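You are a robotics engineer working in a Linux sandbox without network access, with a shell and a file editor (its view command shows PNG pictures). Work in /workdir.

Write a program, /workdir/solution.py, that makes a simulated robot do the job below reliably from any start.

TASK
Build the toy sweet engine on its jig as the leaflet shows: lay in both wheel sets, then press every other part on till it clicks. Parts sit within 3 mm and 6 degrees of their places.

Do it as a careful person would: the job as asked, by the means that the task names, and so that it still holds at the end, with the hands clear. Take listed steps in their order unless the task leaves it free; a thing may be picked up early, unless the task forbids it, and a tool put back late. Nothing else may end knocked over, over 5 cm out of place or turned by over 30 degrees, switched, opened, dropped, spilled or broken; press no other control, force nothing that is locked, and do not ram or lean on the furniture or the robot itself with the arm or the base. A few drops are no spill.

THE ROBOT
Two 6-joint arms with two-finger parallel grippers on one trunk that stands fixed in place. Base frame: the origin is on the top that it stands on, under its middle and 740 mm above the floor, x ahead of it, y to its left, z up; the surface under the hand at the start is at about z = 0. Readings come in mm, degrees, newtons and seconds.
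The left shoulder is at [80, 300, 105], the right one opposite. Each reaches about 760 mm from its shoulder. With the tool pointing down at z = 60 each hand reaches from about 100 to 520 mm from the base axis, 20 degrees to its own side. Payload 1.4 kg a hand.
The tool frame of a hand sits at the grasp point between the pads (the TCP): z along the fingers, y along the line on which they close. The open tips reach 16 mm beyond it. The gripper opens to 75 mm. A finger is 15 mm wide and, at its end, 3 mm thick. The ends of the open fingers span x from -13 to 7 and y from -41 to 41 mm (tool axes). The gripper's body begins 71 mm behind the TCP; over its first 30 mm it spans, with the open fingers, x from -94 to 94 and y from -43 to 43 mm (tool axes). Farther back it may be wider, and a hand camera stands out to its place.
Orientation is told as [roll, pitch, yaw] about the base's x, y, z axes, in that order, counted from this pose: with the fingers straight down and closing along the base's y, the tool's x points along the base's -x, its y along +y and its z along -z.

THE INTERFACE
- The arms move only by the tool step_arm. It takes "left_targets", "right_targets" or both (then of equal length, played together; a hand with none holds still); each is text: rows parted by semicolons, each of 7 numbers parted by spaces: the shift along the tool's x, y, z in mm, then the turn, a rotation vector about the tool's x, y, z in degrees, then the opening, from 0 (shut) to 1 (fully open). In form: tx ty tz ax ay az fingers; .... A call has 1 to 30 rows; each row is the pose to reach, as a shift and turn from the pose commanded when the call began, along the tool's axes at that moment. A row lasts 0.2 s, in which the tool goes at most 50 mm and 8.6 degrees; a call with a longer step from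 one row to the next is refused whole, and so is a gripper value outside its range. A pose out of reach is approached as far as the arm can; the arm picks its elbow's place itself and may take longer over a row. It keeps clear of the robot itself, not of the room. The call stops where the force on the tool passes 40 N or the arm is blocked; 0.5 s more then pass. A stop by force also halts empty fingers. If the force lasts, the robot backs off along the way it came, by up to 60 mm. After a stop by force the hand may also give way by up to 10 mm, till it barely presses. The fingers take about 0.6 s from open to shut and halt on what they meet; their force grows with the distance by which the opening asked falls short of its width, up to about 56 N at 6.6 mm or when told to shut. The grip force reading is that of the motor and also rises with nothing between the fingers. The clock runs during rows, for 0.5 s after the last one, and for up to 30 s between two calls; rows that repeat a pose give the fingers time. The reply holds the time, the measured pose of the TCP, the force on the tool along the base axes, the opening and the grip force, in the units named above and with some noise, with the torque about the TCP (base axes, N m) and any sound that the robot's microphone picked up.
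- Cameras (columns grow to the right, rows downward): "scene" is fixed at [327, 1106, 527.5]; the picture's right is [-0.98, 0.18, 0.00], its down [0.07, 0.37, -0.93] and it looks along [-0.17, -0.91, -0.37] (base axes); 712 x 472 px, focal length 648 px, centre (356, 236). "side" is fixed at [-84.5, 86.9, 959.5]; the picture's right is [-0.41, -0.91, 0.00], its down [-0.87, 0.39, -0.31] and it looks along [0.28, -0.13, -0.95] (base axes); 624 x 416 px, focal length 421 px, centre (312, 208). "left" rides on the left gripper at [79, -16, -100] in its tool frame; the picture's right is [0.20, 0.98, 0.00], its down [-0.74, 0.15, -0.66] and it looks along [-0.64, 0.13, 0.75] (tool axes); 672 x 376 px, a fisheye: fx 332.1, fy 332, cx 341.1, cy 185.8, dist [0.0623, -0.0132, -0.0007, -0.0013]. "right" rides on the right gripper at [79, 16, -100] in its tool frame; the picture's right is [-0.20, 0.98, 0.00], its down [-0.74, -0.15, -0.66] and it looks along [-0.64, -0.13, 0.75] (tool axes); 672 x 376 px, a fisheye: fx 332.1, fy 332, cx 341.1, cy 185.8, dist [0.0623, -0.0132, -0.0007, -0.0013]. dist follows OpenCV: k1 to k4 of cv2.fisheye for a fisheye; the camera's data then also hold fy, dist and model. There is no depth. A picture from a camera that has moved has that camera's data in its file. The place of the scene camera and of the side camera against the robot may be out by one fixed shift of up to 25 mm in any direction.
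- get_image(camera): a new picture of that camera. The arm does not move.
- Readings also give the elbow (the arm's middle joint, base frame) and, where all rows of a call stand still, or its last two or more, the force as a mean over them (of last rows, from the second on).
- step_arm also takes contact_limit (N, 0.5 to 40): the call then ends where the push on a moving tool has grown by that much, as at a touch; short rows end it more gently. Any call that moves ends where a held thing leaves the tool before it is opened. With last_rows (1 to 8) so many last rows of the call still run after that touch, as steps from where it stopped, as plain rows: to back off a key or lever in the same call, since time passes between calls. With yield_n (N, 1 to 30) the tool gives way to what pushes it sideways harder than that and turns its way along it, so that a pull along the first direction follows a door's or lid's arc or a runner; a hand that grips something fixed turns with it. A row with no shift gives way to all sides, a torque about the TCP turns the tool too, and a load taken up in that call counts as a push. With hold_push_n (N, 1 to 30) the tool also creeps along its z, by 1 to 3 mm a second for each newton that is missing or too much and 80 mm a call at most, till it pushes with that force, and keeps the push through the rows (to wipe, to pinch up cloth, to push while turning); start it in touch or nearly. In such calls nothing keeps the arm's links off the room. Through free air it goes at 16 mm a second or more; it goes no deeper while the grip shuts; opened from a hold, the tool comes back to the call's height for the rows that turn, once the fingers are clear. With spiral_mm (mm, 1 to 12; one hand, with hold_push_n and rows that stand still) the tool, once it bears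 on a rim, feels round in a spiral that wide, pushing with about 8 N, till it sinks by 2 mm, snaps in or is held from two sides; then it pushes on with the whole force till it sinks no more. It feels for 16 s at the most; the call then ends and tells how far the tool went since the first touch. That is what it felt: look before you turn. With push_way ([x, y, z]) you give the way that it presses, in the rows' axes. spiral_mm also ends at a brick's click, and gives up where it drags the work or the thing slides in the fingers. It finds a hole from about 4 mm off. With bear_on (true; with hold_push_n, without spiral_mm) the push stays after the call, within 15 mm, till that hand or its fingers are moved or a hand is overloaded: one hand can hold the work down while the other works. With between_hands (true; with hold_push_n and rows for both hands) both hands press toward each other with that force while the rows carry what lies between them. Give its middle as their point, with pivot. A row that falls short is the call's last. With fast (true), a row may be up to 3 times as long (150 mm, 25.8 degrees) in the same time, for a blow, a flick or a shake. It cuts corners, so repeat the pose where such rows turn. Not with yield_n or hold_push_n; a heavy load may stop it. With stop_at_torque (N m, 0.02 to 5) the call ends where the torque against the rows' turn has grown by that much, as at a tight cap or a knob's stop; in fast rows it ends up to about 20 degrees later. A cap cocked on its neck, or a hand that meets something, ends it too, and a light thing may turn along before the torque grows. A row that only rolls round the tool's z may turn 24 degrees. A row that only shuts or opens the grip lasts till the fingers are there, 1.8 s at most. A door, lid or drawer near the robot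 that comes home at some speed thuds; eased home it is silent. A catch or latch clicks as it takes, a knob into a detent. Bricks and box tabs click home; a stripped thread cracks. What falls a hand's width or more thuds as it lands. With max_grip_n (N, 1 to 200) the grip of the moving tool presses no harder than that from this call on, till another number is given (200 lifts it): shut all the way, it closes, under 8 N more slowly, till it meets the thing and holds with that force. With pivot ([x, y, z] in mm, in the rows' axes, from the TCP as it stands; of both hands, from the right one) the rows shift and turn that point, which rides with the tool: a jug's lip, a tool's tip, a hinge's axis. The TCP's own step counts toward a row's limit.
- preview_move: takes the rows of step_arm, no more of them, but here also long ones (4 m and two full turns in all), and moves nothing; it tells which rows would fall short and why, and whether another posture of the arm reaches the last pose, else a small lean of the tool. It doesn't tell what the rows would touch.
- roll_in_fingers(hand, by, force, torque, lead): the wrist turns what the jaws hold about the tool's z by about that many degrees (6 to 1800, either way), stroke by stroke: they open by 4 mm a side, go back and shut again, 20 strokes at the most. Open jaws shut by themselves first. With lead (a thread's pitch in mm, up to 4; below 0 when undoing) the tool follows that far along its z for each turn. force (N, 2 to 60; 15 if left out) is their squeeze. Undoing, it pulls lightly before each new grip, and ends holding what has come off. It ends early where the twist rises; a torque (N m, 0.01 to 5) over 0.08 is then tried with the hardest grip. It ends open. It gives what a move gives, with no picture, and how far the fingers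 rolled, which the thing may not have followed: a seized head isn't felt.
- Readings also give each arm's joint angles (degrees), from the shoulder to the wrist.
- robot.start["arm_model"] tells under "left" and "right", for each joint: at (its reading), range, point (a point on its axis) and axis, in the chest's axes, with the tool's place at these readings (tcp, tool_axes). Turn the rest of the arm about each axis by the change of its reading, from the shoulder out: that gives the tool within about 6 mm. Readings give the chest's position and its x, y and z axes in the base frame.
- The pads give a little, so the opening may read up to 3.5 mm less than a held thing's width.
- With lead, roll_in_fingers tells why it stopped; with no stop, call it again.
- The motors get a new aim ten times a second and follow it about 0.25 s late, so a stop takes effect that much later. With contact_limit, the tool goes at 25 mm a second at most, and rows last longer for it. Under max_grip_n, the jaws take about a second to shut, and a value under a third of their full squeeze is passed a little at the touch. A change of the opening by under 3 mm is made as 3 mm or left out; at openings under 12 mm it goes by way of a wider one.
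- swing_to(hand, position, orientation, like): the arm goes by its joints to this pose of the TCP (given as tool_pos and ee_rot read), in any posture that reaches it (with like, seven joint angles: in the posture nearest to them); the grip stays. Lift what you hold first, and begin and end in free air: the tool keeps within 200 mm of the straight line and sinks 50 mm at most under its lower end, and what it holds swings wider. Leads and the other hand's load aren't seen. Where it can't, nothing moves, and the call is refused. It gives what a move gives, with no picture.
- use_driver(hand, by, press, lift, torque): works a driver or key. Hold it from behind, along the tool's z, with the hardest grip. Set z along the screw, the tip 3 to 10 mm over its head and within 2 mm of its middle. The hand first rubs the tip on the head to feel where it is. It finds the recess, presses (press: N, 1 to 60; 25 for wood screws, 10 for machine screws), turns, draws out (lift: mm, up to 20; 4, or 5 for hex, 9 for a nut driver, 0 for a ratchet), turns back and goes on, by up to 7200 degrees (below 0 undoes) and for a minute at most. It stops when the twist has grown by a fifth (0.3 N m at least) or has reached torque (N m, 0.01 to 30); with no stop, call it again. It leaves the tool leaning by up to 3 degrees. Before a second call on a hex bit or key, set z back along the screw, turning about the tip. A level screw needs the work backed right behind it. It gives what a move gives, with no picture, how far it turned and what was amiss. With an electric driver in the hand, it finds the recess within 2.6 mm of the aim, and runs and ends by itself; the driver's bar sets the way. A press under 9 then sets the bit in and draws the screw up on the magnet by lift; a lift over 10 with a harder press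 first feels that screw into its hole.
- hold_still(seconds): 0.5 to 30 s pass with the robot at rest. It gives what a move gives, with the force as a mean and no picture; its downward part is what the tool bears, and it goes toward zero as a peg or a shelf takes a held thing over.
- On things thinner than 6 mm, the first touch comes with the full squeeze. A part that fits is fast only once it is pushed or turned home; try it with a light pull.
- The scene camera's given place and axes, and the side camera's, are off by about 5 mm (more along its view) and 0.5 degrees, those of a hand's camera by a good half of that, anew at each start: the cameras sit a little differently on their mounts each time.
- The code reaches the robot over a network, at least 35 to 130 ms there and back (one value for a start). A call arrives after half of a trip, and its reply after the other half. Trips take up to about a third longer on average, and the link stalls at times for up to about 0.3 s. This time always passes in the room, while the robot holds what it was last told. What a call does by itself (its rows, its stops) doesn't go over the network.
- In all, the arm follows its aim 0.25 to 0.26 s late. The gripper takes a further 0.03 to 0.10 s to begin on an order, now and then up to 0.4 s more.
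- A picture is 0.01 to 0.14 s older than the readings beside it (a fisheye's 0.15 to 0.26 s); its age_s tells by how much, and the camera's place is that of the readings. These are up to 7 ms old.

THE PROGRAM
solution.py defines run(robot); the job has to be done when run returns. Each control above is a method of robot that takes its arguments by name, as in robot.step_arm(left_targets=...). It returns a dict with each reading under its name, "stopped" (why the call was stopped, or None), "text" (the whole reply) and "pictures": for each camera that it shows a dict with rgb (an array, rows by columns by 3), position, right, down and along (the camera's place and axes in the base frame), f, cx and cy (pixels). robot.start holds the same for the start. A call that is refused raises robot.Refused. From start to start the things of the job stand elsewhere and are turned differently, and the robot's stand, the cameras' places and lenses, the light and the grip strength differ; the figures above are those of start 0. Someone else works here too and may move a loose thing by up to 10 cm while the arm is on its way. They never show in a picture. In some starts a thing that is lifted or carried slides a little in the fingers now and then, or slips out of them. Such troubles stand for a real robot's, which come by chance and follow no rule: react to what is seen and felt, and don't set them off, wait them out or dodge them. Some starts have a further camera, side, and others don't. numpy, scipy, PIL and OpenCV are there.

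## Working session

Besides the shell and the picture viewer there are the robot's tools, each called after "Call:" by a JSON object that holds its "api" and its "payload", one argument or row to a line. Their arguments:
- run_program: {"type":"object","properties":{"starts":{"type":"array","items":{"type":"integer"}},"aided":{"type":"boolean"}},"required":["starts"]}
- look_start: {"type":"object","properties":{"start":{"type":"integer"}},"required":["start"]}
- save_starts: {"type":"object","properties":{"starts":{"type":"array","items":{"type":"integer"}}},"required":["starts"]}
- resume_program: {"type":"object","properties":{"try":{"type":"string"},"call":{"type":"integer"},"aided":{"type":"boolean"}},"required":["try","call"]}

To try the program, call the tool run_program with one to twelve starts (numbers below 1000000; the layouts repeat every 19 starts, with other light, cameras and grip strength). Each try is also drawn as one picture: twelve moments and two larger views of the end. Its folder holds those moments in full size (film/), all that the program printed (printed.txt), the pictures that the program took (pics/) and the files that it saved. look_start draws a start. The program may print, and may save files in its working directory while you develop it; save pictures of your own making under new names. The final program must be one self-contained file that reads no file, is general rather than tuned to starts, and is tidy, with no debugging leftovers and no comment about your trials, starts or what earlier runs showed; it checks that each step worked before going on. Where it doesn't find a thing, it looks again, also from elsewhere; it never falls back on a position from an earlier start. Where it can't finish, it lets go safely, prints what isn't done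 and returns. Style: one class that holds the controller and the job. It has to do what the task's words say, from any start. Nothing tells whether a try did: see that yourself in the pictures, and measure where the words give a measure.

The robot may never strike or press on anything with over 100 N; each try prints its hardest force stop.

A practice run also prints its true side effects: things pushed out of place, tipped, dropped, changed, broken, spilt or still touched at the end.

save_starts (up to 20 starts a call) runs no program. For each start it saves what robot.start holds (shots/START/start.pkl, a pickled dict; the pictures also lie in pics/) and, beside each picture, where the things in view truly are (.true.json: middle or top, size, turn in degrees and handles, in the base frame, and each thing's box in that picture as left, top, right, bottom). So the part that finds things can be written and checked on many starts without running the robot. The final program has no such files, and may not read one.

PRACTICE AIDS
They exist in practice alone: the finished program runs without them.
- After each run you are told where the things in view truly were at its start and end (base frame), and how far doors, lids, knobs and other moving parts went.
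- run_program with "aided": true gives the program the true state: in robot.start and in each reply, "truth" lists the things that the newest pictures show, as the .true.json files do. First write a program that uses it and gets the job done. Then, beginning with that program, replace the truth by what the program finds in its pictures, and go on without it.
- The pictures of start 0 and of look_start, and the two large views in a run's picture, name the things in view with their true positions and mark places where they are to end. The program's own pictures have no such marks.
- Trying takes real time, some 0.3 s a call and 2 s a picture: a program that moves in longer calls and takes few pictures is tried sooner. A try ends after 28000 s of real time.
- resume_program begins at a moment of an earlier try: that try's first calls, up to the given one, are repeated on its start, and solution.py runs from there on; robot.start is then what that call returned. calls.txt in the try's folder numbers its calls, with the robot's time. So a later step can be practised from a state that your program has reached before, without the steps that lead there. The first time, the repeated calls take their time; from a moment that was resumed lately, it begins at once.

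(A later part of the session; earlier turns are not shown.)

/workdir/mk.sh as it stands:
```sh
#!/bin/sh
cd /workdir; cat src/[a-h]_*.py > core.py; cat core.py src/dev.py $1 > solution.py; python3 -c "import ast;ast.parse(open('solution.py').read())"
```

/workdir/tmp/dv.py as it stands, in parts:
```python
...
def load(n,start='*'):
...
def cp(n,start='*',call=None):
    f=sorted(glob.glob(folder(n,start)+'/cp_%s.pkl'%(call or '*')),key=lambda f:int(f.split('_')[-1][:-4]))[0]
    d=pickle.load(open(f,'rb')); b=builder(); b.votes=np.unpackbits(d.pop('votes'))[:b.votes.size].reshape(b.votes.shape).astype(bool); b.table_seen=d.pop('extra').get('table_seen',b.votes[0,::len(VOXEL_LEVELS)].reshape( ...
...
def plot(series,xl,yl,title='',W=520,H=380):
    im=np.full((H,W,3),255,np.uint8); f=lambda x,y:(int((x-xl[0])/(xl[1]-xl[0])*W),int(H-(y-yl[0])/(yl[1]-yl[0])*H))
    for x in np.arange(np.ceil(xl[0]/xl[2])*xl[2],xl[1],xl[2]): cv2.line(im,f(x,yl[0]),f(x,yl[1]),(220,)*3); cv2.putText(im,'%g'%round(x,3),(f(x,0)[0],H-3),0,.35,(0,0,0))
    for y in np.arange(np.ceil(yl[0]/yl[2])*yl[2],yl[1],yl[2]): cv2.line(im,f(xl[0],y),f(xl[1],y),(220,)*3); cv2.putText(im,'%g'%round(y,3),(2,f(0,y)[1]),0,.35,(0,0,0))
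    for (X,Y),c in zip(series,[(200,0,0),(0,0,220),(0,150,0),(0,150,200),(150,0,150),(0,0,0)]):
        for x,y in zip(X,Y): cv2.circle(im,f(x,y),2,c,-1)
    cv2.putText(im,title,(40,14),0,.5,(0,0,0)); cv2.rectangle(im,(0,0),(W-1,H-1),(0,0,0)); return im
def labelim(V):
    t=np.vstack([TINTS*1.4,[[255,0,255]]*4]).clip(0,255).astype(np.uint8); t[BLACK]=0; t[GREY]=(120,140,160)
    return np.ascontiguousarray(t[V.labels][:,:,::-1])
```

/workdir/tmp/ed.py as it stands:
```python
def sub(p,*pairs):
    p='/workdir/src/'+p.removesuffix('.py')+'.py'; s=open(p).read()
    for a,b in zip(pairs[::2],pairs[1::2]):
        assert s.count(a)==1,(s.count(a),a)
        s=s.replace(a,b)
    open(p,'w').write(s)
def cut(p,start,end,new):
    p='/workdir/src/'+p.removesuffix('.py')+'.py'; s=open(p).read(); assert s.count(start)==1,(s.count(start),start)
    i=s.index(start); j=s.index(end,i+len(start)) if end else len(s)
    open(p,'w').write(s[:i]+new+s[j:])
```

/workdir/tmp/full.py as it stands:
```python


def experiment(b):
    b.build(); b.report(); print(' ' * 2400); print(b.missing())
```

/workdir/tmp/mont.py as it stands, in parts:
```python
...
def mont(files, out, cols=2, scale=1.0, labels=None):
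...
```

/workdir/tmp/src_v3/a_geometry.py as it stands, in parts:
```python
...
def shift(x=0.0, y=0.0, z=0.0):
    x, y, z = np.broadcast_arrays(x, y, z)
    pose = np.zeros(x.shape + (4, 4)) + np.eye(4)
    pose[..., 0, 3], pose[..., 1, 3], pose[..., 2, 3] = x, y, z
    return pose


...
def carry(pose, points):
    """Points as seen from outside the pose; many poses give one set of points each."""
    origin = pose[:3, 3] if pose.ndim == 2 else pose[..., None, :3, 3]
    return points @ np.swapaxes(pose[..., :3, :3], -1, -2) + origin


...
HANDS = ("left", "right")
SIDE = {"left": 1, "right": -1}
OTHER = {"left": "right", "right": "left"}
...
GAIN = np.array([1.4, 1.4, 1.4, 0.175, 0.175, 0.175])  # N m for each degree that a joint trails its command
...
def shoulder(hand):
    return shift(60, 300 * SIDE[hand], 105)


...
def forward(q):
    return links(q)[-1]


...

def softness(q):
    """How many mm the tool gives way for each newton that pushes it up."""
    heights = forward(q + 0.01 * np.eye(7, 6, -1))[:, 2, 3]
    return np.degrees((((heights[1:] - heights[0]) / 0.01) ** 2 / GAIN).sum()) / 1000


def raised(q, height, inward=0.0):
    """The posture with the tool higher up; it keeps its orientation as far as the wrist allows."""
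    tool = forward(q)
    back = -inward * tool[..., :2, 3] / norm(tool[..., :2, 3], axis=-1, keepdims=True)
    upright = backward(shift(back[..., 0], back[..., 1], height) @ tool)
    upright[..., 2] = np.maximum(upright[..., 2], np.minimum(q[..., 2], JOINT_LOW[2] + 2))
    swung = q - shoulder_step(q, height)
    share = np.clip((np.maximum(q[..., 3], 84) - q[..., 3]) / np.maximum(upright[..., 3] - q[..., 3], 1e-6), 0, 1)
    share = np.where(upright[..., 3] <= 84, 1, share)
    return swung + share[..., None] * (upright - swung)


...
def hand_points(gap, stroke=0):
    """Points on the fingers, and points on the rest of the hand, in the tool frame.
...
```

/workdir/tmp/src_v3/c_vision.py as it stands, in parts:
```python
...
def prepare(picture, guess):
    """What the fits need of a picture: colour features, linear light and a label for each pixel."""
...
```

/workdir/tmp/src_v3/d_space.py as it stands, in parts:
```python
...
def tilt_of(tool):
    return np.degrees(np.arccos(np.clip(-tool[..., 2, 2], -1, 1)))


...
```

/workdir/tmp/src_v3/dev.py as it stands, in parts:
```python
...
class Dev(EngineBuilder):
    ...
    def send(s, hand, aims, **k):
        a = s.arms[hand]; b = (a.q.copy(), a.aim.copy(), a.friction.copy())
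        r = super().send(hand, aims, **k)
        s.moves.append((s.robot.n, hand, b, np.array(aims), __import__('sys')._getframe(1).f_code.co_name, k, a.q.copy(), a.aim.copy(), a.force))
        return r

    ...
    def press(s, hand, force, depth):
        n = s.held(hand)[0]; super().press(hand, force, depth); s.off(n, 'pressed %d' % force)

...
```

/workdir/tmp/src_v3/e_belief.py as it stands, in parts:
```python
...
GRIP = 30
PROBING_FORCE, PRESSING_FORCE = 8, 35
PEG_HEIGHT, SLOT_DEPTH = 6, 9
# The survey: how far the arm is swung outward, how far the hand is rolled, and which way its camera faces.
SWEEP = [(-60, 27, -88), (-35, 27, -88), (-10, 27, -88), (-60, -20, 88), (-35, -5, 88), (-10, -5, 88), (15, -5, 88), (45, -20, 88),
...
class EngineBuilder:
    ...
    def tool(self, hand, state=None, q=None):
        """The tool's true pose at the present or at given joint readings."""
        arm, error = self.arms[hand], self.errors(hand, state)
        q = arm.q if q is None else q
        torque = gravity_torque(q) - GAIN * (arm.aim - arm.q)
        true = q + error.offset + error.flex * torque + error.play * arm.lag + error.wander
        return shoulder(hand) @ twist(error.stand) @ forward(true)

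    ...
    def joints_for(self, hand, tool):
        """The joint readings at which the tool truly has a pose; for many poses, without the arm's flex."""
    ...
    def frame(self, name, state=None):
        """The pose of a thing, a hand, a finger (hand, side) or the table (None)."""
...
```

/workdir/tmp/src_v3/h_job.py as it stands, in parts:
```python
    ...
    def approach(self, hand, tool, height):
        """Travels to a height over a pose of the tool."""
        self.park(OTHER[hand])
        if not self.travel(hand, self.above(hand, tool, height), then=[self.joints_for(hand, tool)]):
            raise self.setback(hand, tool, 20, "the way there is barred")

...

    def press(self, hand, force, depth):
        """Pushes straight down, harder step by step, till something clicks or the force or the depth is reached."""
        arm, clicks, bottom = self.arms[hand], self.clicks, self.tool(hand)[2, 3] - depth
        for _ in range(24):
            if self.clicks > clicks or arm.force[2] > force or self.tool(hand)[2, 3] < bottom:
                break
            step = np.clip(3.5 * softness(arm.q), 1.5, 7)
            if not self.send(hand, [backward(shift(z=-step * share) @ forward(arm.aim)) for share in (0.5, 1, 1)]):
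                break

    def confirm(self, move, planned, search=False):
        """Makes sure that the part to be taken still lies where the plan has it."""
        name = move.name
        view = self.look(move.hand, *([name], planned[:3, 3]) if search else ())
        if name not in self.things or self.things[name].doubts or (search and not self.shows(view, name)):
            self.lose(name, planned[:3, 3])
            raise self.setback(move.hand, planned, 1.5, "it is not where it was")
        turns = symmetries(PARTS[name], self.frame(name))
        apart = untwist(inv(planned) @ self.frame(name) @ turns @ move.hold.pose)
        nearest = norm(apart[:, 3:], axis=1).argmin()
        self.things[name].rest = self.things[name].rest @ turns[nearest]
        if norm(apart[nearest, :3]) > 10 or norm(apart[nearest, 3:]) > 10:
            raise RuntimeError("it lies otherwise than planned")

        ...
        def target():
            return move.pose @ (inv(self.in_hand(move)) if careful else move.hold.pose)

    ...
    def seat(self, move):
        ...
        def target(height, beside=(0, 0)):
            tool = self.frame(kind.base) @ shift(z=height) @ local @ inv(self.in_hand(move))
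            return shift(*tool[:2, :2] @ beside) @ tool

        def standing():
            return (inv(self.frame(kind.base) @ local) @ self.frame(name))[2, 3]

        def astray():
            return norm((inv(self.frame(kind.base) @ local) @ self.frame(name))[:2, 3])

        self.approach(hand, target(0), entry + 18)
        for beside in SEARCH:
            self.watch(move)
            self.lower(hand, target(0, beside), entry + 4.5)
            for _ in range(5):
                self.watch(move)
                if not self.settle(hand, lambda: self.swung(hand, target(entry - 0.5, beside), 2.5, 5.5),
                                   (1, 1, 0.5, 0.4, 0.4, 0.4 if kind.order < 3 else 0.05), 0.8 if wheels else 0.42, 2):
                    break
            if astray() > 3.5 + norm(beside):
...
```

```bash
cd /workdir && cat > tmp/st.py <<'E'
import glob,re,sys
for f in sorted(glob.glob('/workdir/runs/%03d_start*/printed.txt'%int(sys.argv[1])),key=lambda f:int(f.split('start')[1].split('/')[0])):
    t=open(f).read(); out=[]
    for seg in t.split('== checkpoint ')[1:]:
        if seg.startswith('seat'):
            n=seg[5:].split(' call')[0]; out.append('%s%d%s%s'%(n[:4],len(re.findall('READY',seg)),'s'*seg.count('SLIDE'),'' if 'SEATED' in seg else '!'))
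    print(f.split('/')[-2],' '.join(out))
E
python3 tmp/st.py 20; grep -h 'pressed' runs/020_start*/printed.txt | grep -E 'chimney|dome|roof' | sed 's/  */ /g' | cut -c1-200
```

```text
020_start0 
020_start1 fron1 rear1 deck1 boil1 cab8sssss! cab0ssss! cab1 bunk1 roof1 chim1 dome1
020_start2 fron1 rear1 deck1 boil1 cab0sss! cab1 bunk0sss! bunk0s! bunk2 roof1 chim1 dome1
020_start3 fron1 rear1s deck1 boil1 cab1s bunk1s roof1 chim1 dome1
020_start5 fron1 rear1 deck1 boil1 cab0sssss! cab1 bunk0! bunk1
020_start6 fron1 rear1 deck1 boil1 cab0s! cab2 bunk2 roof1 chim1 dome1
020_start8 fron2 rear1 deck1 boil1 cab1 bunk1 roof1 chim1 dome1
020_start10 fron1 rear2 deck1 boil1 cab1 bunk1 roof1 chim1 dome1
020_start12 fron1 rear1 deck2 boil1 cab1 bunk1 roof1 chim1
020_start14 fron1 rear1 deck5s boil1 cab1s bunk1 roof1 chim1 dome1
 #888 roof pressed 8 off [ 0.13 -0.59 1.42 -0.91 -0.73 0.49] F [3.0, 2.1, 11.5] gap 42.4 aim-q [-0. 1.89 2.04 -2.57 0.31 0.25]
 #891 roof pressed 35 off [-0.12 -3.12 -0.27 -0.19 0.52 0.32] F [2.9, 2.5, 21.0] gap 42.4 aim-q [ 0.09 4.15 3.32 -4.69 0.85 0.08]
 #1000 chimney pressed 8 off [ 0.64 -1.03 0.64 0.19 -1.23 0.99] F [2.6, 3.8, 11.1] gap 19.6 aim-q [ 0.16 1.68 1.94 -2.19 0.47 0.15]
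 #1002 chimney pressed 35 off [ 1.64 -3.33 -0.83 -0.82 -0.37 0.83] F [2.9, 1.8, 14.7] gap 19.6 aim-q [ 0.29 3.11 2.52 -3.1 1.23 0.01]
 #1094 dome pressed 8 off [-0.07 -0.37 0.84 -1.03 0.64 -0.26] F [2.3, 4.5, 11.4] gap 14.0 aim-q [-0. 1.68 1.96 -2.32 0.17 0.11]
 #1095 dome pressed 35 off [-0.42 -0.45 -0.26 -0.65 0.25 -0.24] F [2.3, 2.0, 14.4] gap 14.0 aim-q [-0.05 2.42 2.27 -2.8 0.14 0.07]
 #580 roof pressed 8 off [-1.42 0.15 1.18 0.97 1.38 0.1 ] F [2.7, 5.6, 11.4] gap 37.7 aim-q [-0.11 1.54 2.07 -2.37 -0.3 -0.1 ]
 #582 roof pressed 35 off [-2.08 0.42 0.3 0.22 0.56 0.09] F [1.6, 3.7, 17.9] gap 37.7 aim-q [-0.11 3.09 2.81 -3.51 -0.35 -0.12]
 #652 chimney pressed 8 off [-0.11 -0.78 0.35 0.5 1.19 -1.33] F [1.3, 4.7, 11.5] gap 19.7 aim-q [-0.15 1.65 1.97 -1.92 -0.23 -0.23]
 #656 chimney pressed 35 off [-0.94 -2.53 -1.14 -0.58 -0.87 -1.23] F [-0.2, 0.6, 19.8] gap 19.7 aim-q [-0.19 4.65 3.31 -3.93 -0.7 -0.17]
 #759 dome pressed 8 off [-0.5 -0.73 1.2 -1.62 -0.48 -2.03] F [2.2, -4.2, 13.3] gap 13.9 aim-q [ 0.15 1.46 2.67 -2.86 0.11 0.14]
 #762 dome pressed 35 off [ 0.06 -1.32 0.24 -0.26 0.27 -2.03] F [-0.1, -0.7, 21.4] gap 13.9 aim-q [ 0.2 3.85 3.87 -4.74 0.13 0.2 ]
 #511 roof pressed 8 off [-0.62 -0.99 1.65 0.47 0.87 -0.42] F [1.8, 5.9, 10.9] gap 37.6 aim-q [-0.07 1.58 2.37 -2.34 -0.01 -0.22]
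 #514 roof pressed 35 off [-0.85 -0.18 1.13 -0.03 -0.6 -0.44] F [1.2, 2.1, 20.1] gap 37.6 aim-q [-0.18 3.74 3.78 -4.36 0.04 -0.32]
 #589 chimney pressed 8 off [ 0.02 -1. 0.56 -0.06 -1.42 2.44] F [1.2, -2.2, 10.9] gap 19.8 aim-q [ 0.09 1.42 2.05 -2.29 0.5 0.01]
 #592 chimney pressed 35 off [ -8.83 -17.33 -2.09 -4.73 1.51 2.58] F [-1.7, 0.5, 15.7] gap 19.8 aim-q [ 0.08 3.18 2.99 -1.26 4.37 0.01]
 #667 roof pressed 8 off [-0.51 0. 1.53 0.77 1.41 -0.32] F [0.1, 3.0, 9.9] gap 37.5 aim-q [-0. 1.29 2.33 -2.51 0.1 0.17]
 #669 roof pressed 35 off [-1.34 0.49 0.25 0.38 0.51 -0.37] F [0.7, 4.3, 17.7] gap 37.5 aim-q [-0.01 2.73 3.26 -3.91 0.12 0.12]
 #743 chimney pressed 8 off [ 0.55 -0.81 1.04 -0.37 -0.97 0.57] F [3.3, 4.9, 12.1] gap 20.0 aim-q [ 0.08 1.32 2.27 -2.38 0.39 0.03]
 #745 chimney pressed 35 off [ 1.36 -3.45 -0.04 -1.21 0.15 0.59] F [1.7, 1.6, 15.7] gap 20.0 aim-q [ 0.22 2.82 2.66 -3.19 1.2 0.07]
 #849 dome pressed 8 off [-0.16 -0.42 1.54 -1.69 -1.02 3.54] F [1.3, -3.1, 11.2] gap 13.8 aim-q [ 0.26 1.33 2.41 -2.72 0.14 -0.02]
 #853 dome pressed 35 off [-0.12 -0.45 -1.82 0.26 -0.48 3.63] F [-0.6, 0.1, 22.1] gap 14.0 aim-q [ 0.31 4.15 3.82 -4.9 0.16 0.09]
 #789 roof pressed 8 off [-1.9 -1.15 1.51 1.03 2.06 -0.18] F [1.8, 4.9, 12.9] gap 37.8 aim-q [ 0.06 1.65 2.52 -2.68 -0.01 0.23]
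 #792 roof pressed 35 off [-2.83 0.1 0.6 0.38 0.51 -0.28] F [1.1, 4.0, 21.7] gap 37.8 aim-q [-0.01 4.21 3.44 -4.33 0.13 0.1 ]
 #875 chimney pressed 8 off [-0.37 -0.89 0.94 -0.24 1.43 -4.69] F [2.6, -1.6, 12.6] gap 20.1 aim-q [ 0.05 1.26 2.29 -2.67 -0.24 0.1 ]
 #878 chimney pressed 35 off [-1.51 -2.49 -0.39 -0.67 0.04 -4.28] F [2.5, 1.6, 22.1] gap 20.1 aim-q [-0.37 3.42 3.93 -5.22 -0.96 0.19]
 #974 dome pressed 8 off [-0.52 -0.83 1.01 -0.78 1.45 -6.84] F [2.0, 6.0, 12.7] gap 13.9 aim-q [-0.17 1.48 2.46 -2.62 0. -0.02]
 #977 dome pressed 35 off [-0.59 -1.34 -0.39 0.91 0.62 -6.82] F [1.0, 2.5, 20.2] gap 13.9 aim-q [-0.19 4.07 2.97 -3.7 -0.05 -0.03]
 #500 roof pressed 8 off [ 1.05 -1.63 1.32 -0.69 -1.18 0.4 ] F [2.9, 4.5, 11.4] gap 42.4 aim-q [-0.22 1.74 2.04 -2.3 0.14 -0.1 ]
 #503 roof pressed 35 off [ 1.2 -4.6 0.05 -0.34 0.28 0.35] F [3.2, 0.9, 19.4] gap 42.4 aim-q [-0.08 4.06 3.15 -4.18 0.78 -0.12]
 #593 chimney pressed 8 off [-0.83 -0. 0.17 0.3 1.3 -3.14] F [3.2, -1.0, 12.2] gap 19.7 aim-q [-0.09 1.25 2.34 -2.73 -0.15 -0.11]
 #595 chimney pressed 35 off [-1.56 -1.41 -1.23 -0.13 0.18 -3.09] F [1.8, 0.4, 18.1] gap 19.7 aim-q [-0.22 2.89 3.1 -3.98 -0.57 -0.08]
 #693 dome pressed 8 off [-0.06 -0.88 0.67 -1.67 -0.15 -0.16] F [3.1, -3.6, 11.6] gap 14.1 aim-q [ 0.11 1.33 2.29 -2.52 -0.01 -0.01]
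 #696 dome pressed 35 off [ 0.44 -2.07 -0.47 -0.39 0.13 -0.24] F [0.3, -0.2, 21.4] gap 14.1 aim-q [ 0.05 3.58 3.75 -4.79 -0.11 -0.08]
 #614 roof pressed 8 off [-0.29 -0.47 1.74 -0.47 1.06 0.42] F [3.0, -6.0, 13.4] gap 37.5 aim-q [ 0.31 1.69 2.42 -2.36 0.14 0.28]
 #617 roof pressed 35 off [-1.22 -0.53 0.09 0.16 -0.33 0.41] F [1.6, -4.1, 20.5] gap 37.5 aim-q [ 0.3 3.83 3.65 -4.16 0.2 0.28]
 #729 chimney pressed 8 off [ 0.93 -0.11 0.66 0.67 -1.41 2.56] F [1.0, -2.1, 11.8] gap 19.8 aim-q [ 0.18 1.21 2.41 -2.58 0.32 0.19]
 #731 chimney pressed 35 off [ 1.79 -2.3 -0.74 -0.12 -0.67 2.68] F [0.7, -1.1, 18.1] gap 19.8 aim-q [ 0.33 2.44 3.56 -4.05 0.92 0.35]
 #793 dome pressed 8 off [ 0.19 -0.91 0.88 -1.53 -0.27 -2.68] F [1.5, -2.8, 12.2] gap 14.1 aim-q [ 0.19 1.36 2.58 -2.87 0.11 0.26]
 #795 dome pressed 35 off [ 0.32 -1.46 -0.58 -0.41 0.03 -2.6 ] F [1.1, -1.6, 17.4] gap 14.1 aim-q [ 0.24 3. 3.23 -3.95 0.15 0.34]
 #524 roof pressed 8 off [-0.43 0.21 1.54 1.12 1.56 0.33] F [0.1, 1.9, 9.6] gap 37.5 aim-q [-0.2 1.55 1.73 -2.08 -0.21 -0.08]
 #527 roof pressed 35 off [-1.75 0.63 0.12 0.58 1.07 0.32] F [1.2, 3.7, 19.8] gap 37.5 aim-q [-0.13 3.03 3.48 -4.47 -0.34 -0.11]
 #583 chimney pressed 8 off [-0.11 -0.97 0.22 0.17 1.2 -1.47] F [0.2, 4.0, 11.2] gap 19.8 aim-q [-0.08 1.38 2.16 -2.37 -0.19 0.05]
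 #585 chimney pressed 35 off [-1.2 -1.52 -0.6 -0.17 0.28 -1.6 ] F [-1.7, 3.1, 17.3] gap 19.8 aim-q [-0.13 2.83 3.15 -3.78 -0.37 -0.08]
 #689 dome pressed 8 off [-0.58 -0.36 0.79 -1.08 1.12 -1.95] F [1.4, 1.7, 12.6] gap 13.9 aim-q [-0.17 1.75 1.83 -2.46 0.03 -0.09]
 #692 dome pressed 35 off [-1.8 -1.2 -0.35 0.13 0.47 -1.94] F [-0.9, -1.2, 23.7] gap 13.9 aim-q [-0.19 4.08 3.49 -4.98 0.17 -0.14]
```

```bash
cd /workdir && cat tmp/e6.py tmp/pv.py; python3 - <<'E'
import pickle
G=pickle.load(open('/workdir/runs/020_start5/log.pkl','rb'))
for n,name,k,r in G['calls']:
    if n in (588,591): print(n,r['text'])
E
```

```text
def experiment(b):
    import re
    b.begin(); b.checkpoint('begun')
    for h in HANDS: b.park(h)
    rng = np.random.default_rng(int(abs(b.state.sum()) * 1e5)); data = []
    while len(data) < 330:
        h = HANDS[rng.integers(2)]; what = rng.choice(3, p=[.5, .3, .2]); c = [np.zeros(2), shoulder(h)[:2, 3], shoulder(OTHER[h])[:2, 3]][what]
        a = np.radians(rng.uniform(-100, 100)); z = rng.uniform(17, 45) if rng.random() < .75 else rng.uniform(45, 160)
        R = turn('z', rng.uniform(0, 360)) @ turn('y', rng.uniform(-45, 45)) @ DOWN; d = np.linspace(260, 20, 49)
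        T = shift(c[0] + d * np.cos(a), c[1] + d * np.sin(a), z) @ R; q = backward(inv(shoulder(h)) @ T); gap = rng.uniform(20, 66)
        P = carry(T, np.vstack(hand_points(gap))); near = np.where(P[..., 2] < 200, norm(P[..., :2] - c, axis=2), 999).min(1)
        ok = np.flatnonzero((slack(q) > 1) & (np.minimum.accumulate(near) < 115))
        if len(ok) < 8 or near[ok[0]] < 80 or near[ok].min() > 70: continue
        ok = ok[:22]; b.arms[h].opening = gap / 75
        lead = b.subdivide(b.arms[h].aim, [raised(q[ok[0]], np.array(60.)).clip(JOINT_LOW, JOINT_HIGH)], 1, 1); lead = [lead[k] for k in np.linspace(0, len(lead) - 1, 8).astype(int)[1:]]
        try: t = b.robot.robot.preview_move(**{h + '_targets': b.rows(h, lead + list(q[ok]))})['text']
        except b.robot.Refused as e: t = 'REFUSED ' + str(e)
        data.append((h, what, gap, q[ok], t))
    pickle.dump(data, open('previews.pkl', 'wb')); print(' ' * 2400)
from dv import *
import re
D=[]; skip=0
for f in glob.glob('/workdir/runs/019*/previews.pkl'):
    for h,what,gap,q,t in pickle.load(open(f,'rb')):
        m=re.search(r'\(row (\d+): ([^;]*); short by ([\d.]+)',t)
        if 'REFUSED' in t or (m and int(m[1])<=7): skip+=1; continue
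        D.append(Record(h=h,what=what,gap=gap,q=q,k=int(m[1])-8 if m else len(q),why=m[2] if m else None,short=float(m[3]) if m else 0))
if __name__=='__main__':
    from collections import Counter
    print(len(D),skip,Counter((d.what,d.why,d.k==0) for d in D), Counter(d.short for d in D if d.k>0).most_common(8))
588 right hand would fall short: row 20 (row 20: the arm would meet the robot's body; short by 12.0 mm and 0.0 degrees; no clear posture reaches the last pose from here; it does with the tool turned by [-15.0, -2.0, 1.0] degrees about the base axes)
591 right hand would fall short: row 14 (row 14: the arm would meet the robot's body; short by 4.0 mm and 0.0 degrees; no clear posture reaches the last pose from here; it does with the tool turned by [-12.0, 9.0, -2.0] degrees about the base axes)
```

```bash
cd /workdir && cat > tmp/x.py <<'E'
from pv import *
ims=[]
for what in (0,1,2):
    ser=[([],[]) for _ in range(4)]; ser2=[([],[]) for _ in range(4)]
    for d in D:
        if d.what!=what or d.k in(0,len(d.q)): continue
        T=shoulder(d.h)@forward(d.q[d.k]); c=[np.zeros(2),shoulder(d.h)[:2,3],shoulder(OTHER[d.h])[:2,3]][what]
        P=carry(T,np.vstack(hand_points(d.gap))); k=np.where(P[:,2]<200,norm(P[:,:2]-c,axis=1),999).argmin()
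        t=tilt_of(T)*np.sign(-T[2,0]); g=0 if abs(t)<10 else 1 if t>0 else 2
        p=carry(inv(T),np.r_[c,100]); ser[g][0].append(p[0]); ser[g][1].append(p[1]*SIDE[d.h])
        s=1 if what==0 else np.sign(c[1]); ser2[g][0].append(P[k,0]-c[0]); ser2[g][1].append((P[k,1]-c[1])*s)
    ims+=[plot(ser,(-220,220,40),(-220,220,40),'axis in tool %d'%what,440,440),plot(ser2,(-120,120,20),(-120,120,20),'nearest pt %d'%what,440,440)]
mont(ims[::2]+ims[1::2],'/workdir/tmp/a.png',3,1)
b=cp(20,5,594)
for h in HANDS:
  for T,p in b.arms[h].avoid:
    q=b.joints_for(h,T); R=shoulder(h)@forward(q); print(h,p,T[:3,3],R[:3,3],q,carry(inv(R),np.r_[shoulder(h)[:2,3],100]))
E
python3 tmp/x.py
```

```text
left 6 [237.11  17.04  76.7 ] [235.5   11.51  80.41] [-55.76   3.47 111.79  43.05  13.68  31.17] [ 253.08 -173.06 -142.86]
left 6 [236.47 -14.82  62.17] [233.54 -20.42  66.49] [-64.54  27.18  83.71  66.08  -0.04  25.33] [ 318.76 -171.8   -52.75]
left 50 [ 126.06 -168.36   17.99] [ 120.35 -176.63   27.28] [-80.57  54.79  45.79  73.32  -3.47 -40.71] [ 339.03  326.03 -121.95]
right 3 [ 126.33 -168.6    17.99] [ 144.06 -183.45   17.81] [ 67.52 -19.8  145.47  57.7   -3.29 -76.2 ] [ -1.77 149.16 -71.78]
right 20 [ 126.06 -168.36   17.99] [ 132.34 -186.62   15.95] [ 47.1  -21.44 146.56  59.8    6.64  83.28] [ -15.91 -141.87  -69.09]
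```

View /workdir/tmp/a.png

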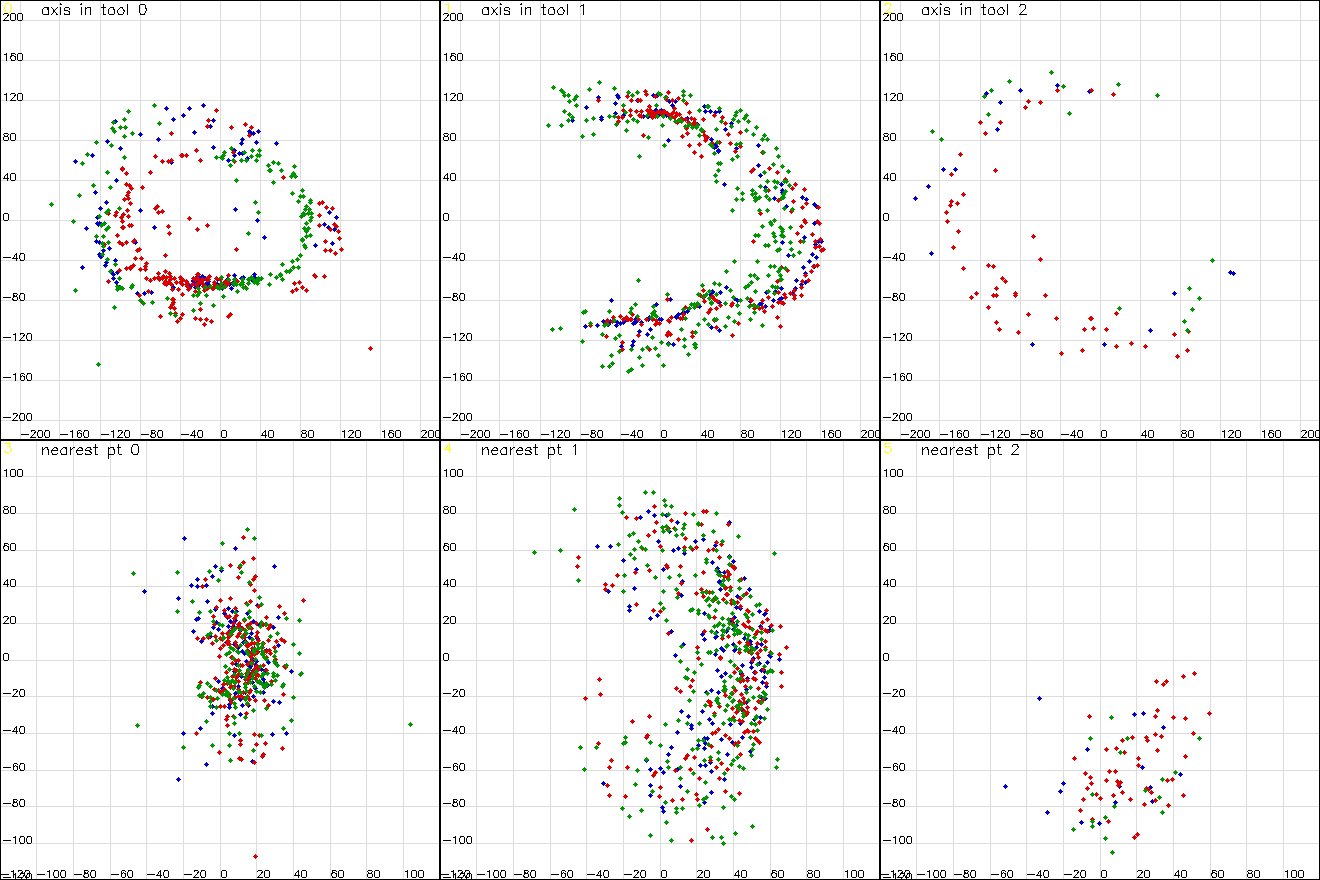

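```bash
cd /workdir/tmp && cat > p.py <<'E'
from ed import *
cut('a_geometry','def softness(q):','def raised(','''def push_lead(q):
    """How far ahead each joint must be commanded for the fingertips to push straight down with one newton."""
    heights = (forward(q + 0.01 * np.eye(7, 6, -1)) @ shift(z=10))[:, 2, 3]
    return (heights[0] - heights[1:]) / np.radians(0.01) / 1000 / GAIN


''')
cut('h_job','    def press(self','    def confirm(','''    def press(self, hand, force, depth):
        """Pushes harder step by step, till something clicks or the force or the depth is reached.
        The push has to be upright, or it would tip the engine over."""
        arm, clicks, bottom = self.arms[hand], self.clicks, self.tool(hand)[2, 3] - depth
        for _ in range(force // PRESSING_STEP + 1):
            if self.clicks > clicks or arm.force[2] > force or self.tool(hand)[2, 3] < bottom:
                break
            if not self.send(hand, [arm.aim + share * PRESSING_STEP * push_lead(arm.q) for share in (0.5, 1, 1)]):
                break

''')
sub('e_belief','PROBING_FORCE, PRESSING_FORCE = 8, 35','PROBING_FORCE, PRESSING_FORCE, PRESSING_STEP = 8, 35, 3')
sub('h_job','''        self.approach(hand, target(0), entry + 18)
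''','''        self.approach(hand, shift(*self.frame(kind.base)[:2, 0] * FROM_BEHIND.get(name, 0)) @ target(0), entry + 18)
''')
sub('e_belief','''# The survey:''','''# Parts that stand close behind a neighbour are brought down this far to the rear.
FROM_BEHIND = {"cab": 15, "bunker": 15}
# The survey:''')
E
python3 p.py; cd ..; ./mk.sh tmp/full.py
f(){ sed 's/| new \[\]//; s/jig:[^ ]* //; s/front:[^ ]* //; s/rear :[^ ]* //; s/chass:[^ ]* //' | cut -c1-170; }
grep -B12 -A6 'FIND cab' runs/020_start1/printed.txt | f; echo ...; grep -B6 -A12 'MISHAP #668' runs/020_start10/printed.txt | f;  echo ...; grep -B4 -A24 'MISHAP #495' runs/020_start14/printed.txt | f; echo ...; grep -B10 -A2 'MISHAP #413' runs/020_start10/printed.txt | f
```

```text
   settle [-0.2  -0.54 -0.05  0.31 -0.24 -0.34] -> [-0.13 -0.41 -0.22  0.55 -0.29  0.04] in 2
  look 84 #295 r 0.5s boile:0.68 cab:0.64 deck:0.91(0.2) 
   settle [ 0.32 -0.57 -0.09  0.36 -0.21 -0.05] -> [-0.05  0.06 -0.19  0.59 -0.23 -0.02] in 2
   #297 boiler READY off [-0.59  0.57 11.14  0.21  0.16  0.02] F [-0.5, -1.1, -1.0] gap 28.0 aim-q [ 0.19 -0.34 -0.18 -0.05  0.13  0.08]
   #300 boiler pressed 8 off [ 0.81 -0.01  1.52 -0.58 -0.93 -0.05] F [2.3, 5.1, 11.2] gap 28.0 aim-q [ 0.07  1.73  2.04 -2.46  0.06  0.03]
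   #304 {'heard': 'snap'}
   #304 boiler pressed 35 off [ 1.88 -0.7  -0.02  0.67  0.04  0.01] F [1.1, 3.0, 21.5] gap 28.0 aim-q [-0.24  4.74  3.48 -5.39 -0.3  -0.13]
   #307 boiler SEATED off [-0.  0.  0.  0. -0. -0.]
      TRUE sweet-filled boiler [261.0, 7.0, 70.0] -80.0 1
      TRUE engine chassis [265.0, -18.0, 24.0] -79.0 0
  look 85 #308 r 0.3s boile:0.68 cab:0.39 deck:0.90(0.1) 
== checkpoint advance cab call 308 real 485s
   FIND cab
  look 86 #315 l 0.4s roof:0.78 chimn:0.93 cab:0.72 | new ['chimney', 'cab']
  PLAN cab face 1 1.1s ('right', 'w', 36, 'tilt 60', 'pick tilt 30', 'to face', 0, array([345., 150.,   3.]), 'cost 12.1')
  look 87 #324 r 0.3s roof:0.00(0.0) chimn:0.00(0.0) deck:0.00(0.0) cab:0.66 
  look 88 #326 r 0.2s roof:0.00(0.0) chimn:0.00(0.0) deck:0.00(0.0) cab:0.67 
  look 89 #328 r 0.1s roof:0.00(0.0) chimn:0.00(0.0) cab:0.70 
   settle [-0.39 -0.55 -4.   -0.33 -0.05  0.  ] -> [-0.17 -0.03 -0.43  1.17  1.23  0.51] in 1
...
      TRUE engine chassis [248.0, -5.0, 24.0] -83.0 0
  look 176 #660 r 0.5s deck:0.59(0.2) boile:0.61 cab:0.51(0.2) roof:0.78 bunke:0.44(0.2) chimn:0.77 
== checkpoint advance dome call 660 real 966s
  PLAN dome face 1 1.7s ('right', 'w', 15, 'tilt 50', 'pick tilt 40', 'to face', 0, array([311., 169.,   2.]), 'cost 9.8')
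  look 177 #666 r 0.1s dome:0.75 
  look 178 #668 r 0.1s dome:0.20 
   MISHAP #668 dome: it is not where it was
      TRUE steam dome [399.0, 206.0, 8.0] -153.0 90
dome: it is not where it was
== checkpoint advance dome call 670 real 980s
   FIND dome
  look 179 #677 l 0.1s dome:0.78 | new ['dome']
  PLAN dome face 1 1.6s ('left', 'w', 15, 'tilt 50', 'pick tilt 40', 'to face', 0, array([351.,  62.,   2.]), 'cost 10.2')
  look 180 #682 l 0.1s dome:0.77 
  look 181 #684 l 0.1s dome:0.19 
   MISHAP #684 dome: it is not where it was
      TRUE steam dome [399.0, 206.0, 8.0] -153.0 90
dome: it is not where it was
== checkpoint advance dome call 686 real 995s
...
  look 135 #490 r 0.4s boile:0.79 cab:0.71 deck:0.68(0.3) dome:0.00(0.0) 
== checkpoint advance bunker call 490 real 760s
  PLAN bunker face 1 1.4s ('right', 'w', 32, 'tilt 50', 'pick tilt 40', 'to face', 0, array([ 222., -150.,    1.]), 'cost 10.3')
  look 136 #495 r 0.4s bunke:0.20 
   MISHAP #495 bunker: it is not where it was
      TRUE coal bunker [51.0, -128.0, 11.0] -11.0 90
bunker: it is not where it was
== checkpoint advance bunker call 497 real 768s
   FIND bunker
  look 137 #500 r 0.4s boile:0.54(0.0) cab:0.31(0.1) deck:0.73(0.1) bunke:0.68 | new ['bunker']
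  PLAN bunker face 1 1.5s ('left', 'w', 32, 'tilt 55', 'pick tilt 35', 'to face', 0, array([178., 188.,   2.]), 'cost 12.3')
   #505 preview: left hand would fall short: row 25 (row 25: the arm would meet the robot's body; short by 9.0 mm and 0.0 degrees; no clear posture reaches the last pose 
  PLAN bunker face 1 1.5s ('right', 'w', 32, 'tilt 50', 'pick tilt 40', 'to face', 0, array([ 222., -150.,    1.]), 'cost 12.5')
  look 138 #512 r 0.3s bunke:0.19 
   MISHAP #512 bunker: it is not where it was
      TRUE coal bunker [51.0, -128.0, 11.0] -11.0 90
bunker: it is not where it was
== checkpoint advance bunker call 514 real 788s
   FIND bunker
  look 139 #517 r 0.5s boile:0.52(0.1) cab:0.45(0.1) deck:0.65(0.1) bunke:0.73 | new ['bunker']
  PLAN bunker face 1 1.4s ('right', 'w', 32, 'tilt 50', 'pick tilt 40', 'to face', 0, array([ 232., -150.,    1.]), 'cost 13.9')
  look 140 #522 r 0.3s bunke:0.21 
   MISHAP #522 bunker: it is not where it was
      TRUE coal bunker [51.0, -128.0, 11.0] -11.0 90
bunker: it is not where it was
== checkpoint advance bunker call 524 real 798s
   FIND bunker
  look 141 #527 r 0.4s boile:0.38(0.1) cab:0.51(0.2) deck:0.56(0.1) bunke:0.70 | new ['bunker']
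  PLAN bunker face 1 1.4s ('right', 'w', 32, 'tilt 90', 'pick tilt 0', 'to face', 1, array([ 347., -157.,   10.]), 'cost 14.3')
...
  PLAN bunker face 1 1.3s ('left', 'w', 32, 'tilt 50', 'pick tilt 40', 'to face', 0, array([ 128., -120.,    1.]), 'cost 11.1')
  look 109 #394 l 0.3s roof:0.78 bunke:0.76 
  look 110 #396 l 0.1s roof:0.68 bunke:0.79 
  look 111 #398 l 0.1s roof:0.58 bunke:0.60 
   settle [-1.44 -0.43 -4.42  0.17  0.2  -0.2 ] -> [-0.07 -0.89 -0.69 -3.04  2.84 -1.26] in 6
  look 112 #406 l 0.2s roof:0.61 bunke:0.49 
  look 113 #408 l 0.2s roof:0.80 bunke:0.60 
   #408 in hand [-0.74  0.5   0.71  3.24 -3.21  0.18] gap 31.6 31.2
  look 114 #412 l 0.2s roof:0.93 bunke:0.66 
  look 115 #413 l 0.2s roof:0.57 bunke:0.66 
   MISHAP #413 bunker: there is no room to set it down
      TRUE coal bunker [130.0, -120.0, 39.0] 179.0 7
   settle [-2.4  -0.92 -2.28 -0.42 -0.06 -0.37] -> [-1.6   1.03 -1.02  0.4  -0.05  0.32] in 1
```

```bash
cd /workdir && cat > tmp/x.py <<'E'
from dv import *
ims=[]
for st,n,name in ((10,668,'dome'),(14,512,'bunker')):
    G=load(20,st); L=G['at'][n]; V=prepare(L['picture'],L['before']['arms'][L['hand']].table)
    ims+=[L['picture']['rgb'][:,:,::-1].copy(),labelim(V)]; print(V.table,L['before']['arms'][L['hand']].table)
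mont(ims,'/workdir/tmp/a.png',2,1)
E
python3 tmp/x.py; sed -n 1,100p src/c_vision.py; sed -n 1,12p src/b_models.py
```

```text
[123.36 111.88  92.32] [116.36 105.56  86.96]
[142.64 134.2  109.48] [124.52 116.68  94.28]
# ---------------------------------------------------------------- pictures

def project(lens, points):
    off_axis = np.hypot(points[..., 0], points[..., 1]) + 1e-9
    angle = np.arctan2(off_axis, points[..., 2])
    scale = angle * np.polyval([*lens["dist"][::-1], 1], np.minimum(angle, 1.3) ** 2) / off_axis
    return points[..., :2] * scale[..., None] * (lens["f"], lens["fy"]) + (lens["cx"], lens["cy"])


def rays(lens, pixels):
    flat = (pixels - (lens["cx"], lens["cy"])) / (lens["f"], lens["fy"])
    angle = radius = norm(flat, axis=-1, keepdims=True) + 1e-9
    for _ in range(5):
        angle = radius / np.polyval([*lens["dist"][::-1], 1], angle ** 2)
    return np.concatenate([flat * np.sin(angle) / radius, np.cos(angle)], -1)


def camera_pose(picture):
    u, _, v = np.linalg.svd(np.array([picture["right"], picture["down"], picture["along"]]).T)
    pose = shift(*picture["position"])
    pose[:3, :3] = u @ v
    return pose


def features(rgb, table):
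    """Brightness and two chroma values, all relative to the table; shade changes only the first."""
    red, green, blue = np.moveaxis(np.log((rgb + 12) / (table + 12)), -1, 0)
    return np.stack([(red + green + blue) / 3, 2 * (red - green), 2 * blue - red - green], -1)


PALETTE = features(TINTS, TINTS[TABLE])


def likeness():
    """How well each colour of a model (row) agrees with each label of a pixel (column)."""
    table = np.eye(len(TINTS))
    for colour, labels, credit in ((GREY, [TABLE, BLACK], 0.3), (BLACK, [GREY], 0.6), (WHITE, [GREY, TABLE, BLUE], 1),
                                   (SWEETS, range(GREY, WHITE), 1), (SWEETS, [TABLE], 0.5), (RED_HOLE, [RED, BLACK], 1),
                                   (ORANGE_HOLE, [ORANGE, YELLOW, RED, BLACK], 1), (GREEN_HOLE, [GREEN, BLACK], 1),
                                   (BLUE_HOLE, [BLUE, BLACK], 1), (GREEN, [BLACK], 0.4), (BLUE, [BLACK], 0.4)):
        table[colour, list(labels)] = credit
    return table


LIKENESS = likeness()


def table_colour(rgb, guess):
    """The table is the warmest of the pale surfaces; an earlier estimate gives its chroma at once."""
    pixels = cv2.blur(rgb, (5, 5))[::4, ::4].reshape(-1, 3)
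    pixels = pixels[(pixels.min(1) > 50) & (pixels.max(1) < np.minimum(1.75 * pixels.min(1), 250))]
    if guess is None:
        warmth = pixels[:, 0] / pixels[:, 2]
        guess = np.median(pixels[warmth > np.percentile(warmth, 75)], 0)
    for _ in range(3):
        alike = pixels[norm(features(pixels, guess)[:, 1:], axis=1) < 0.1]
        if len(alike) > 300:
            guess = np.median(alike, 0)
    return guess


def prepare(picture, guess):
    """What the fits need of a picture: colour features, linear light and a label for each pixel."""
    rgb = picture["rgb"].astype(np.float32)
    table = table_colour(rgb, guess)
    smooth = cv2.GaussianBlur(rgb, (0, 0), 0.7)
    hue, saturation, value = cv2.split(cv2.cvtColor((smooth + 4) * TINTS[TABLE] / table, cv2.COLOR_RGB2HSV))
    vivid = np.array([RED, ORANGE, YELLOW, GREEN, BLUE, RED])[np.digitize(hue, (14, 38, 75, 180, 290))]
    labels = np.where(value < 68, BLACK, GREY)
    soft = features(cv2.GaussianBlur(rgb, (0, 0), 1.5), table)
    bare = (np.abs(soft[..., 1]) < 0.08) & (np.abs(soft[..., 2]) < 0.09) & (soft[..., 0] > -0.55)
    labels[bare] = TABLE
    needed = np.where(vivid >= GREEN, 0.6, 1)
    labels = np.where((saturation > 0.4 * needed) & (saturation * value > 17 * needed), vivid, labels).astype(np.uint8)
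    return Record(lens=picture, table=table, features=features(smooth, table), light=(rgb / 140) ** 2.2 * 64,
                  labels=labels, size=np.array(labels.shape[::-1]))


def cast(items, directions):
    """Depth, colour and number of the first item on each ray. Items are (shape, pose in the camera)."""
    depth, colour = np.full(len(directions), np.inf), np.full(len(directions), TABLE)
    owner = np.full(len(directions), -1)
    for number, (model, pose) in enumerate(items):
        eye, local = -pose[:3, 3] @ pose[:3, :3], directions @ pose[:3, :3]
        middles = model.middles - eye
        near = (middles ** 2).sum(1) - (local @ middles.T) ** 2 < model.radii ** 2
        for k in np.flatnonzero(near.any(0)):
            rows, planes = np.flatnonzero(near[:, k]), model.planes[k]
            slope = local[rows] @ planes[:, :3].T + 1e-12
            reach = -(planes[:, :3] @ eye + planes[:, 3]) / slope
            enter, leave = np.where(slope < 0, reach, -np.inf).max(1), np.where(slope > 0, reach, np.inf).min(1)
            hit = (enter > 0) & (enter < leave) & (enter < depth[rows])
            depth[rows[hit]], colour[rows[hit]], owner[rows[hit]] = enter[hit], model.colours[k], number
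    return depth, colour, owner


def outline(view, item, others):
    """The visible edge samples of an item, with the colours expected on both sides."""
    model, pose = item
    sight = -pose[:3, 3] @ pose[:3, :3] - model.points
# ---------------------------------------------------------------- the parts

TABLE, GREY, BLACK, RED, ORANGE, YELLOW, GREEN, BLUE, WHITE, SWEETS, RED_HOLE, ORANGE_HOLE, GREEN_HOLE, BLUE_HOLE = range(14)
TINTS = np.array([[150, 140, 118], [130, 130, 128], [38, 38, 38], [135, 38, 33], [170, 95, 38], [165, 142, 35],
                  [38, 95, 48], [35, 68, 125], [170, 180, 180], [90, 75, 75], [40, 8, 8], [55, 22, 8], [12, 32, 15],
                  [8, 18, 40]], np.float32)
BOTH = (-1, 1)


def box(colour, xs, ys, zs):
    return colour, lattice(xs, ys, zs)
```

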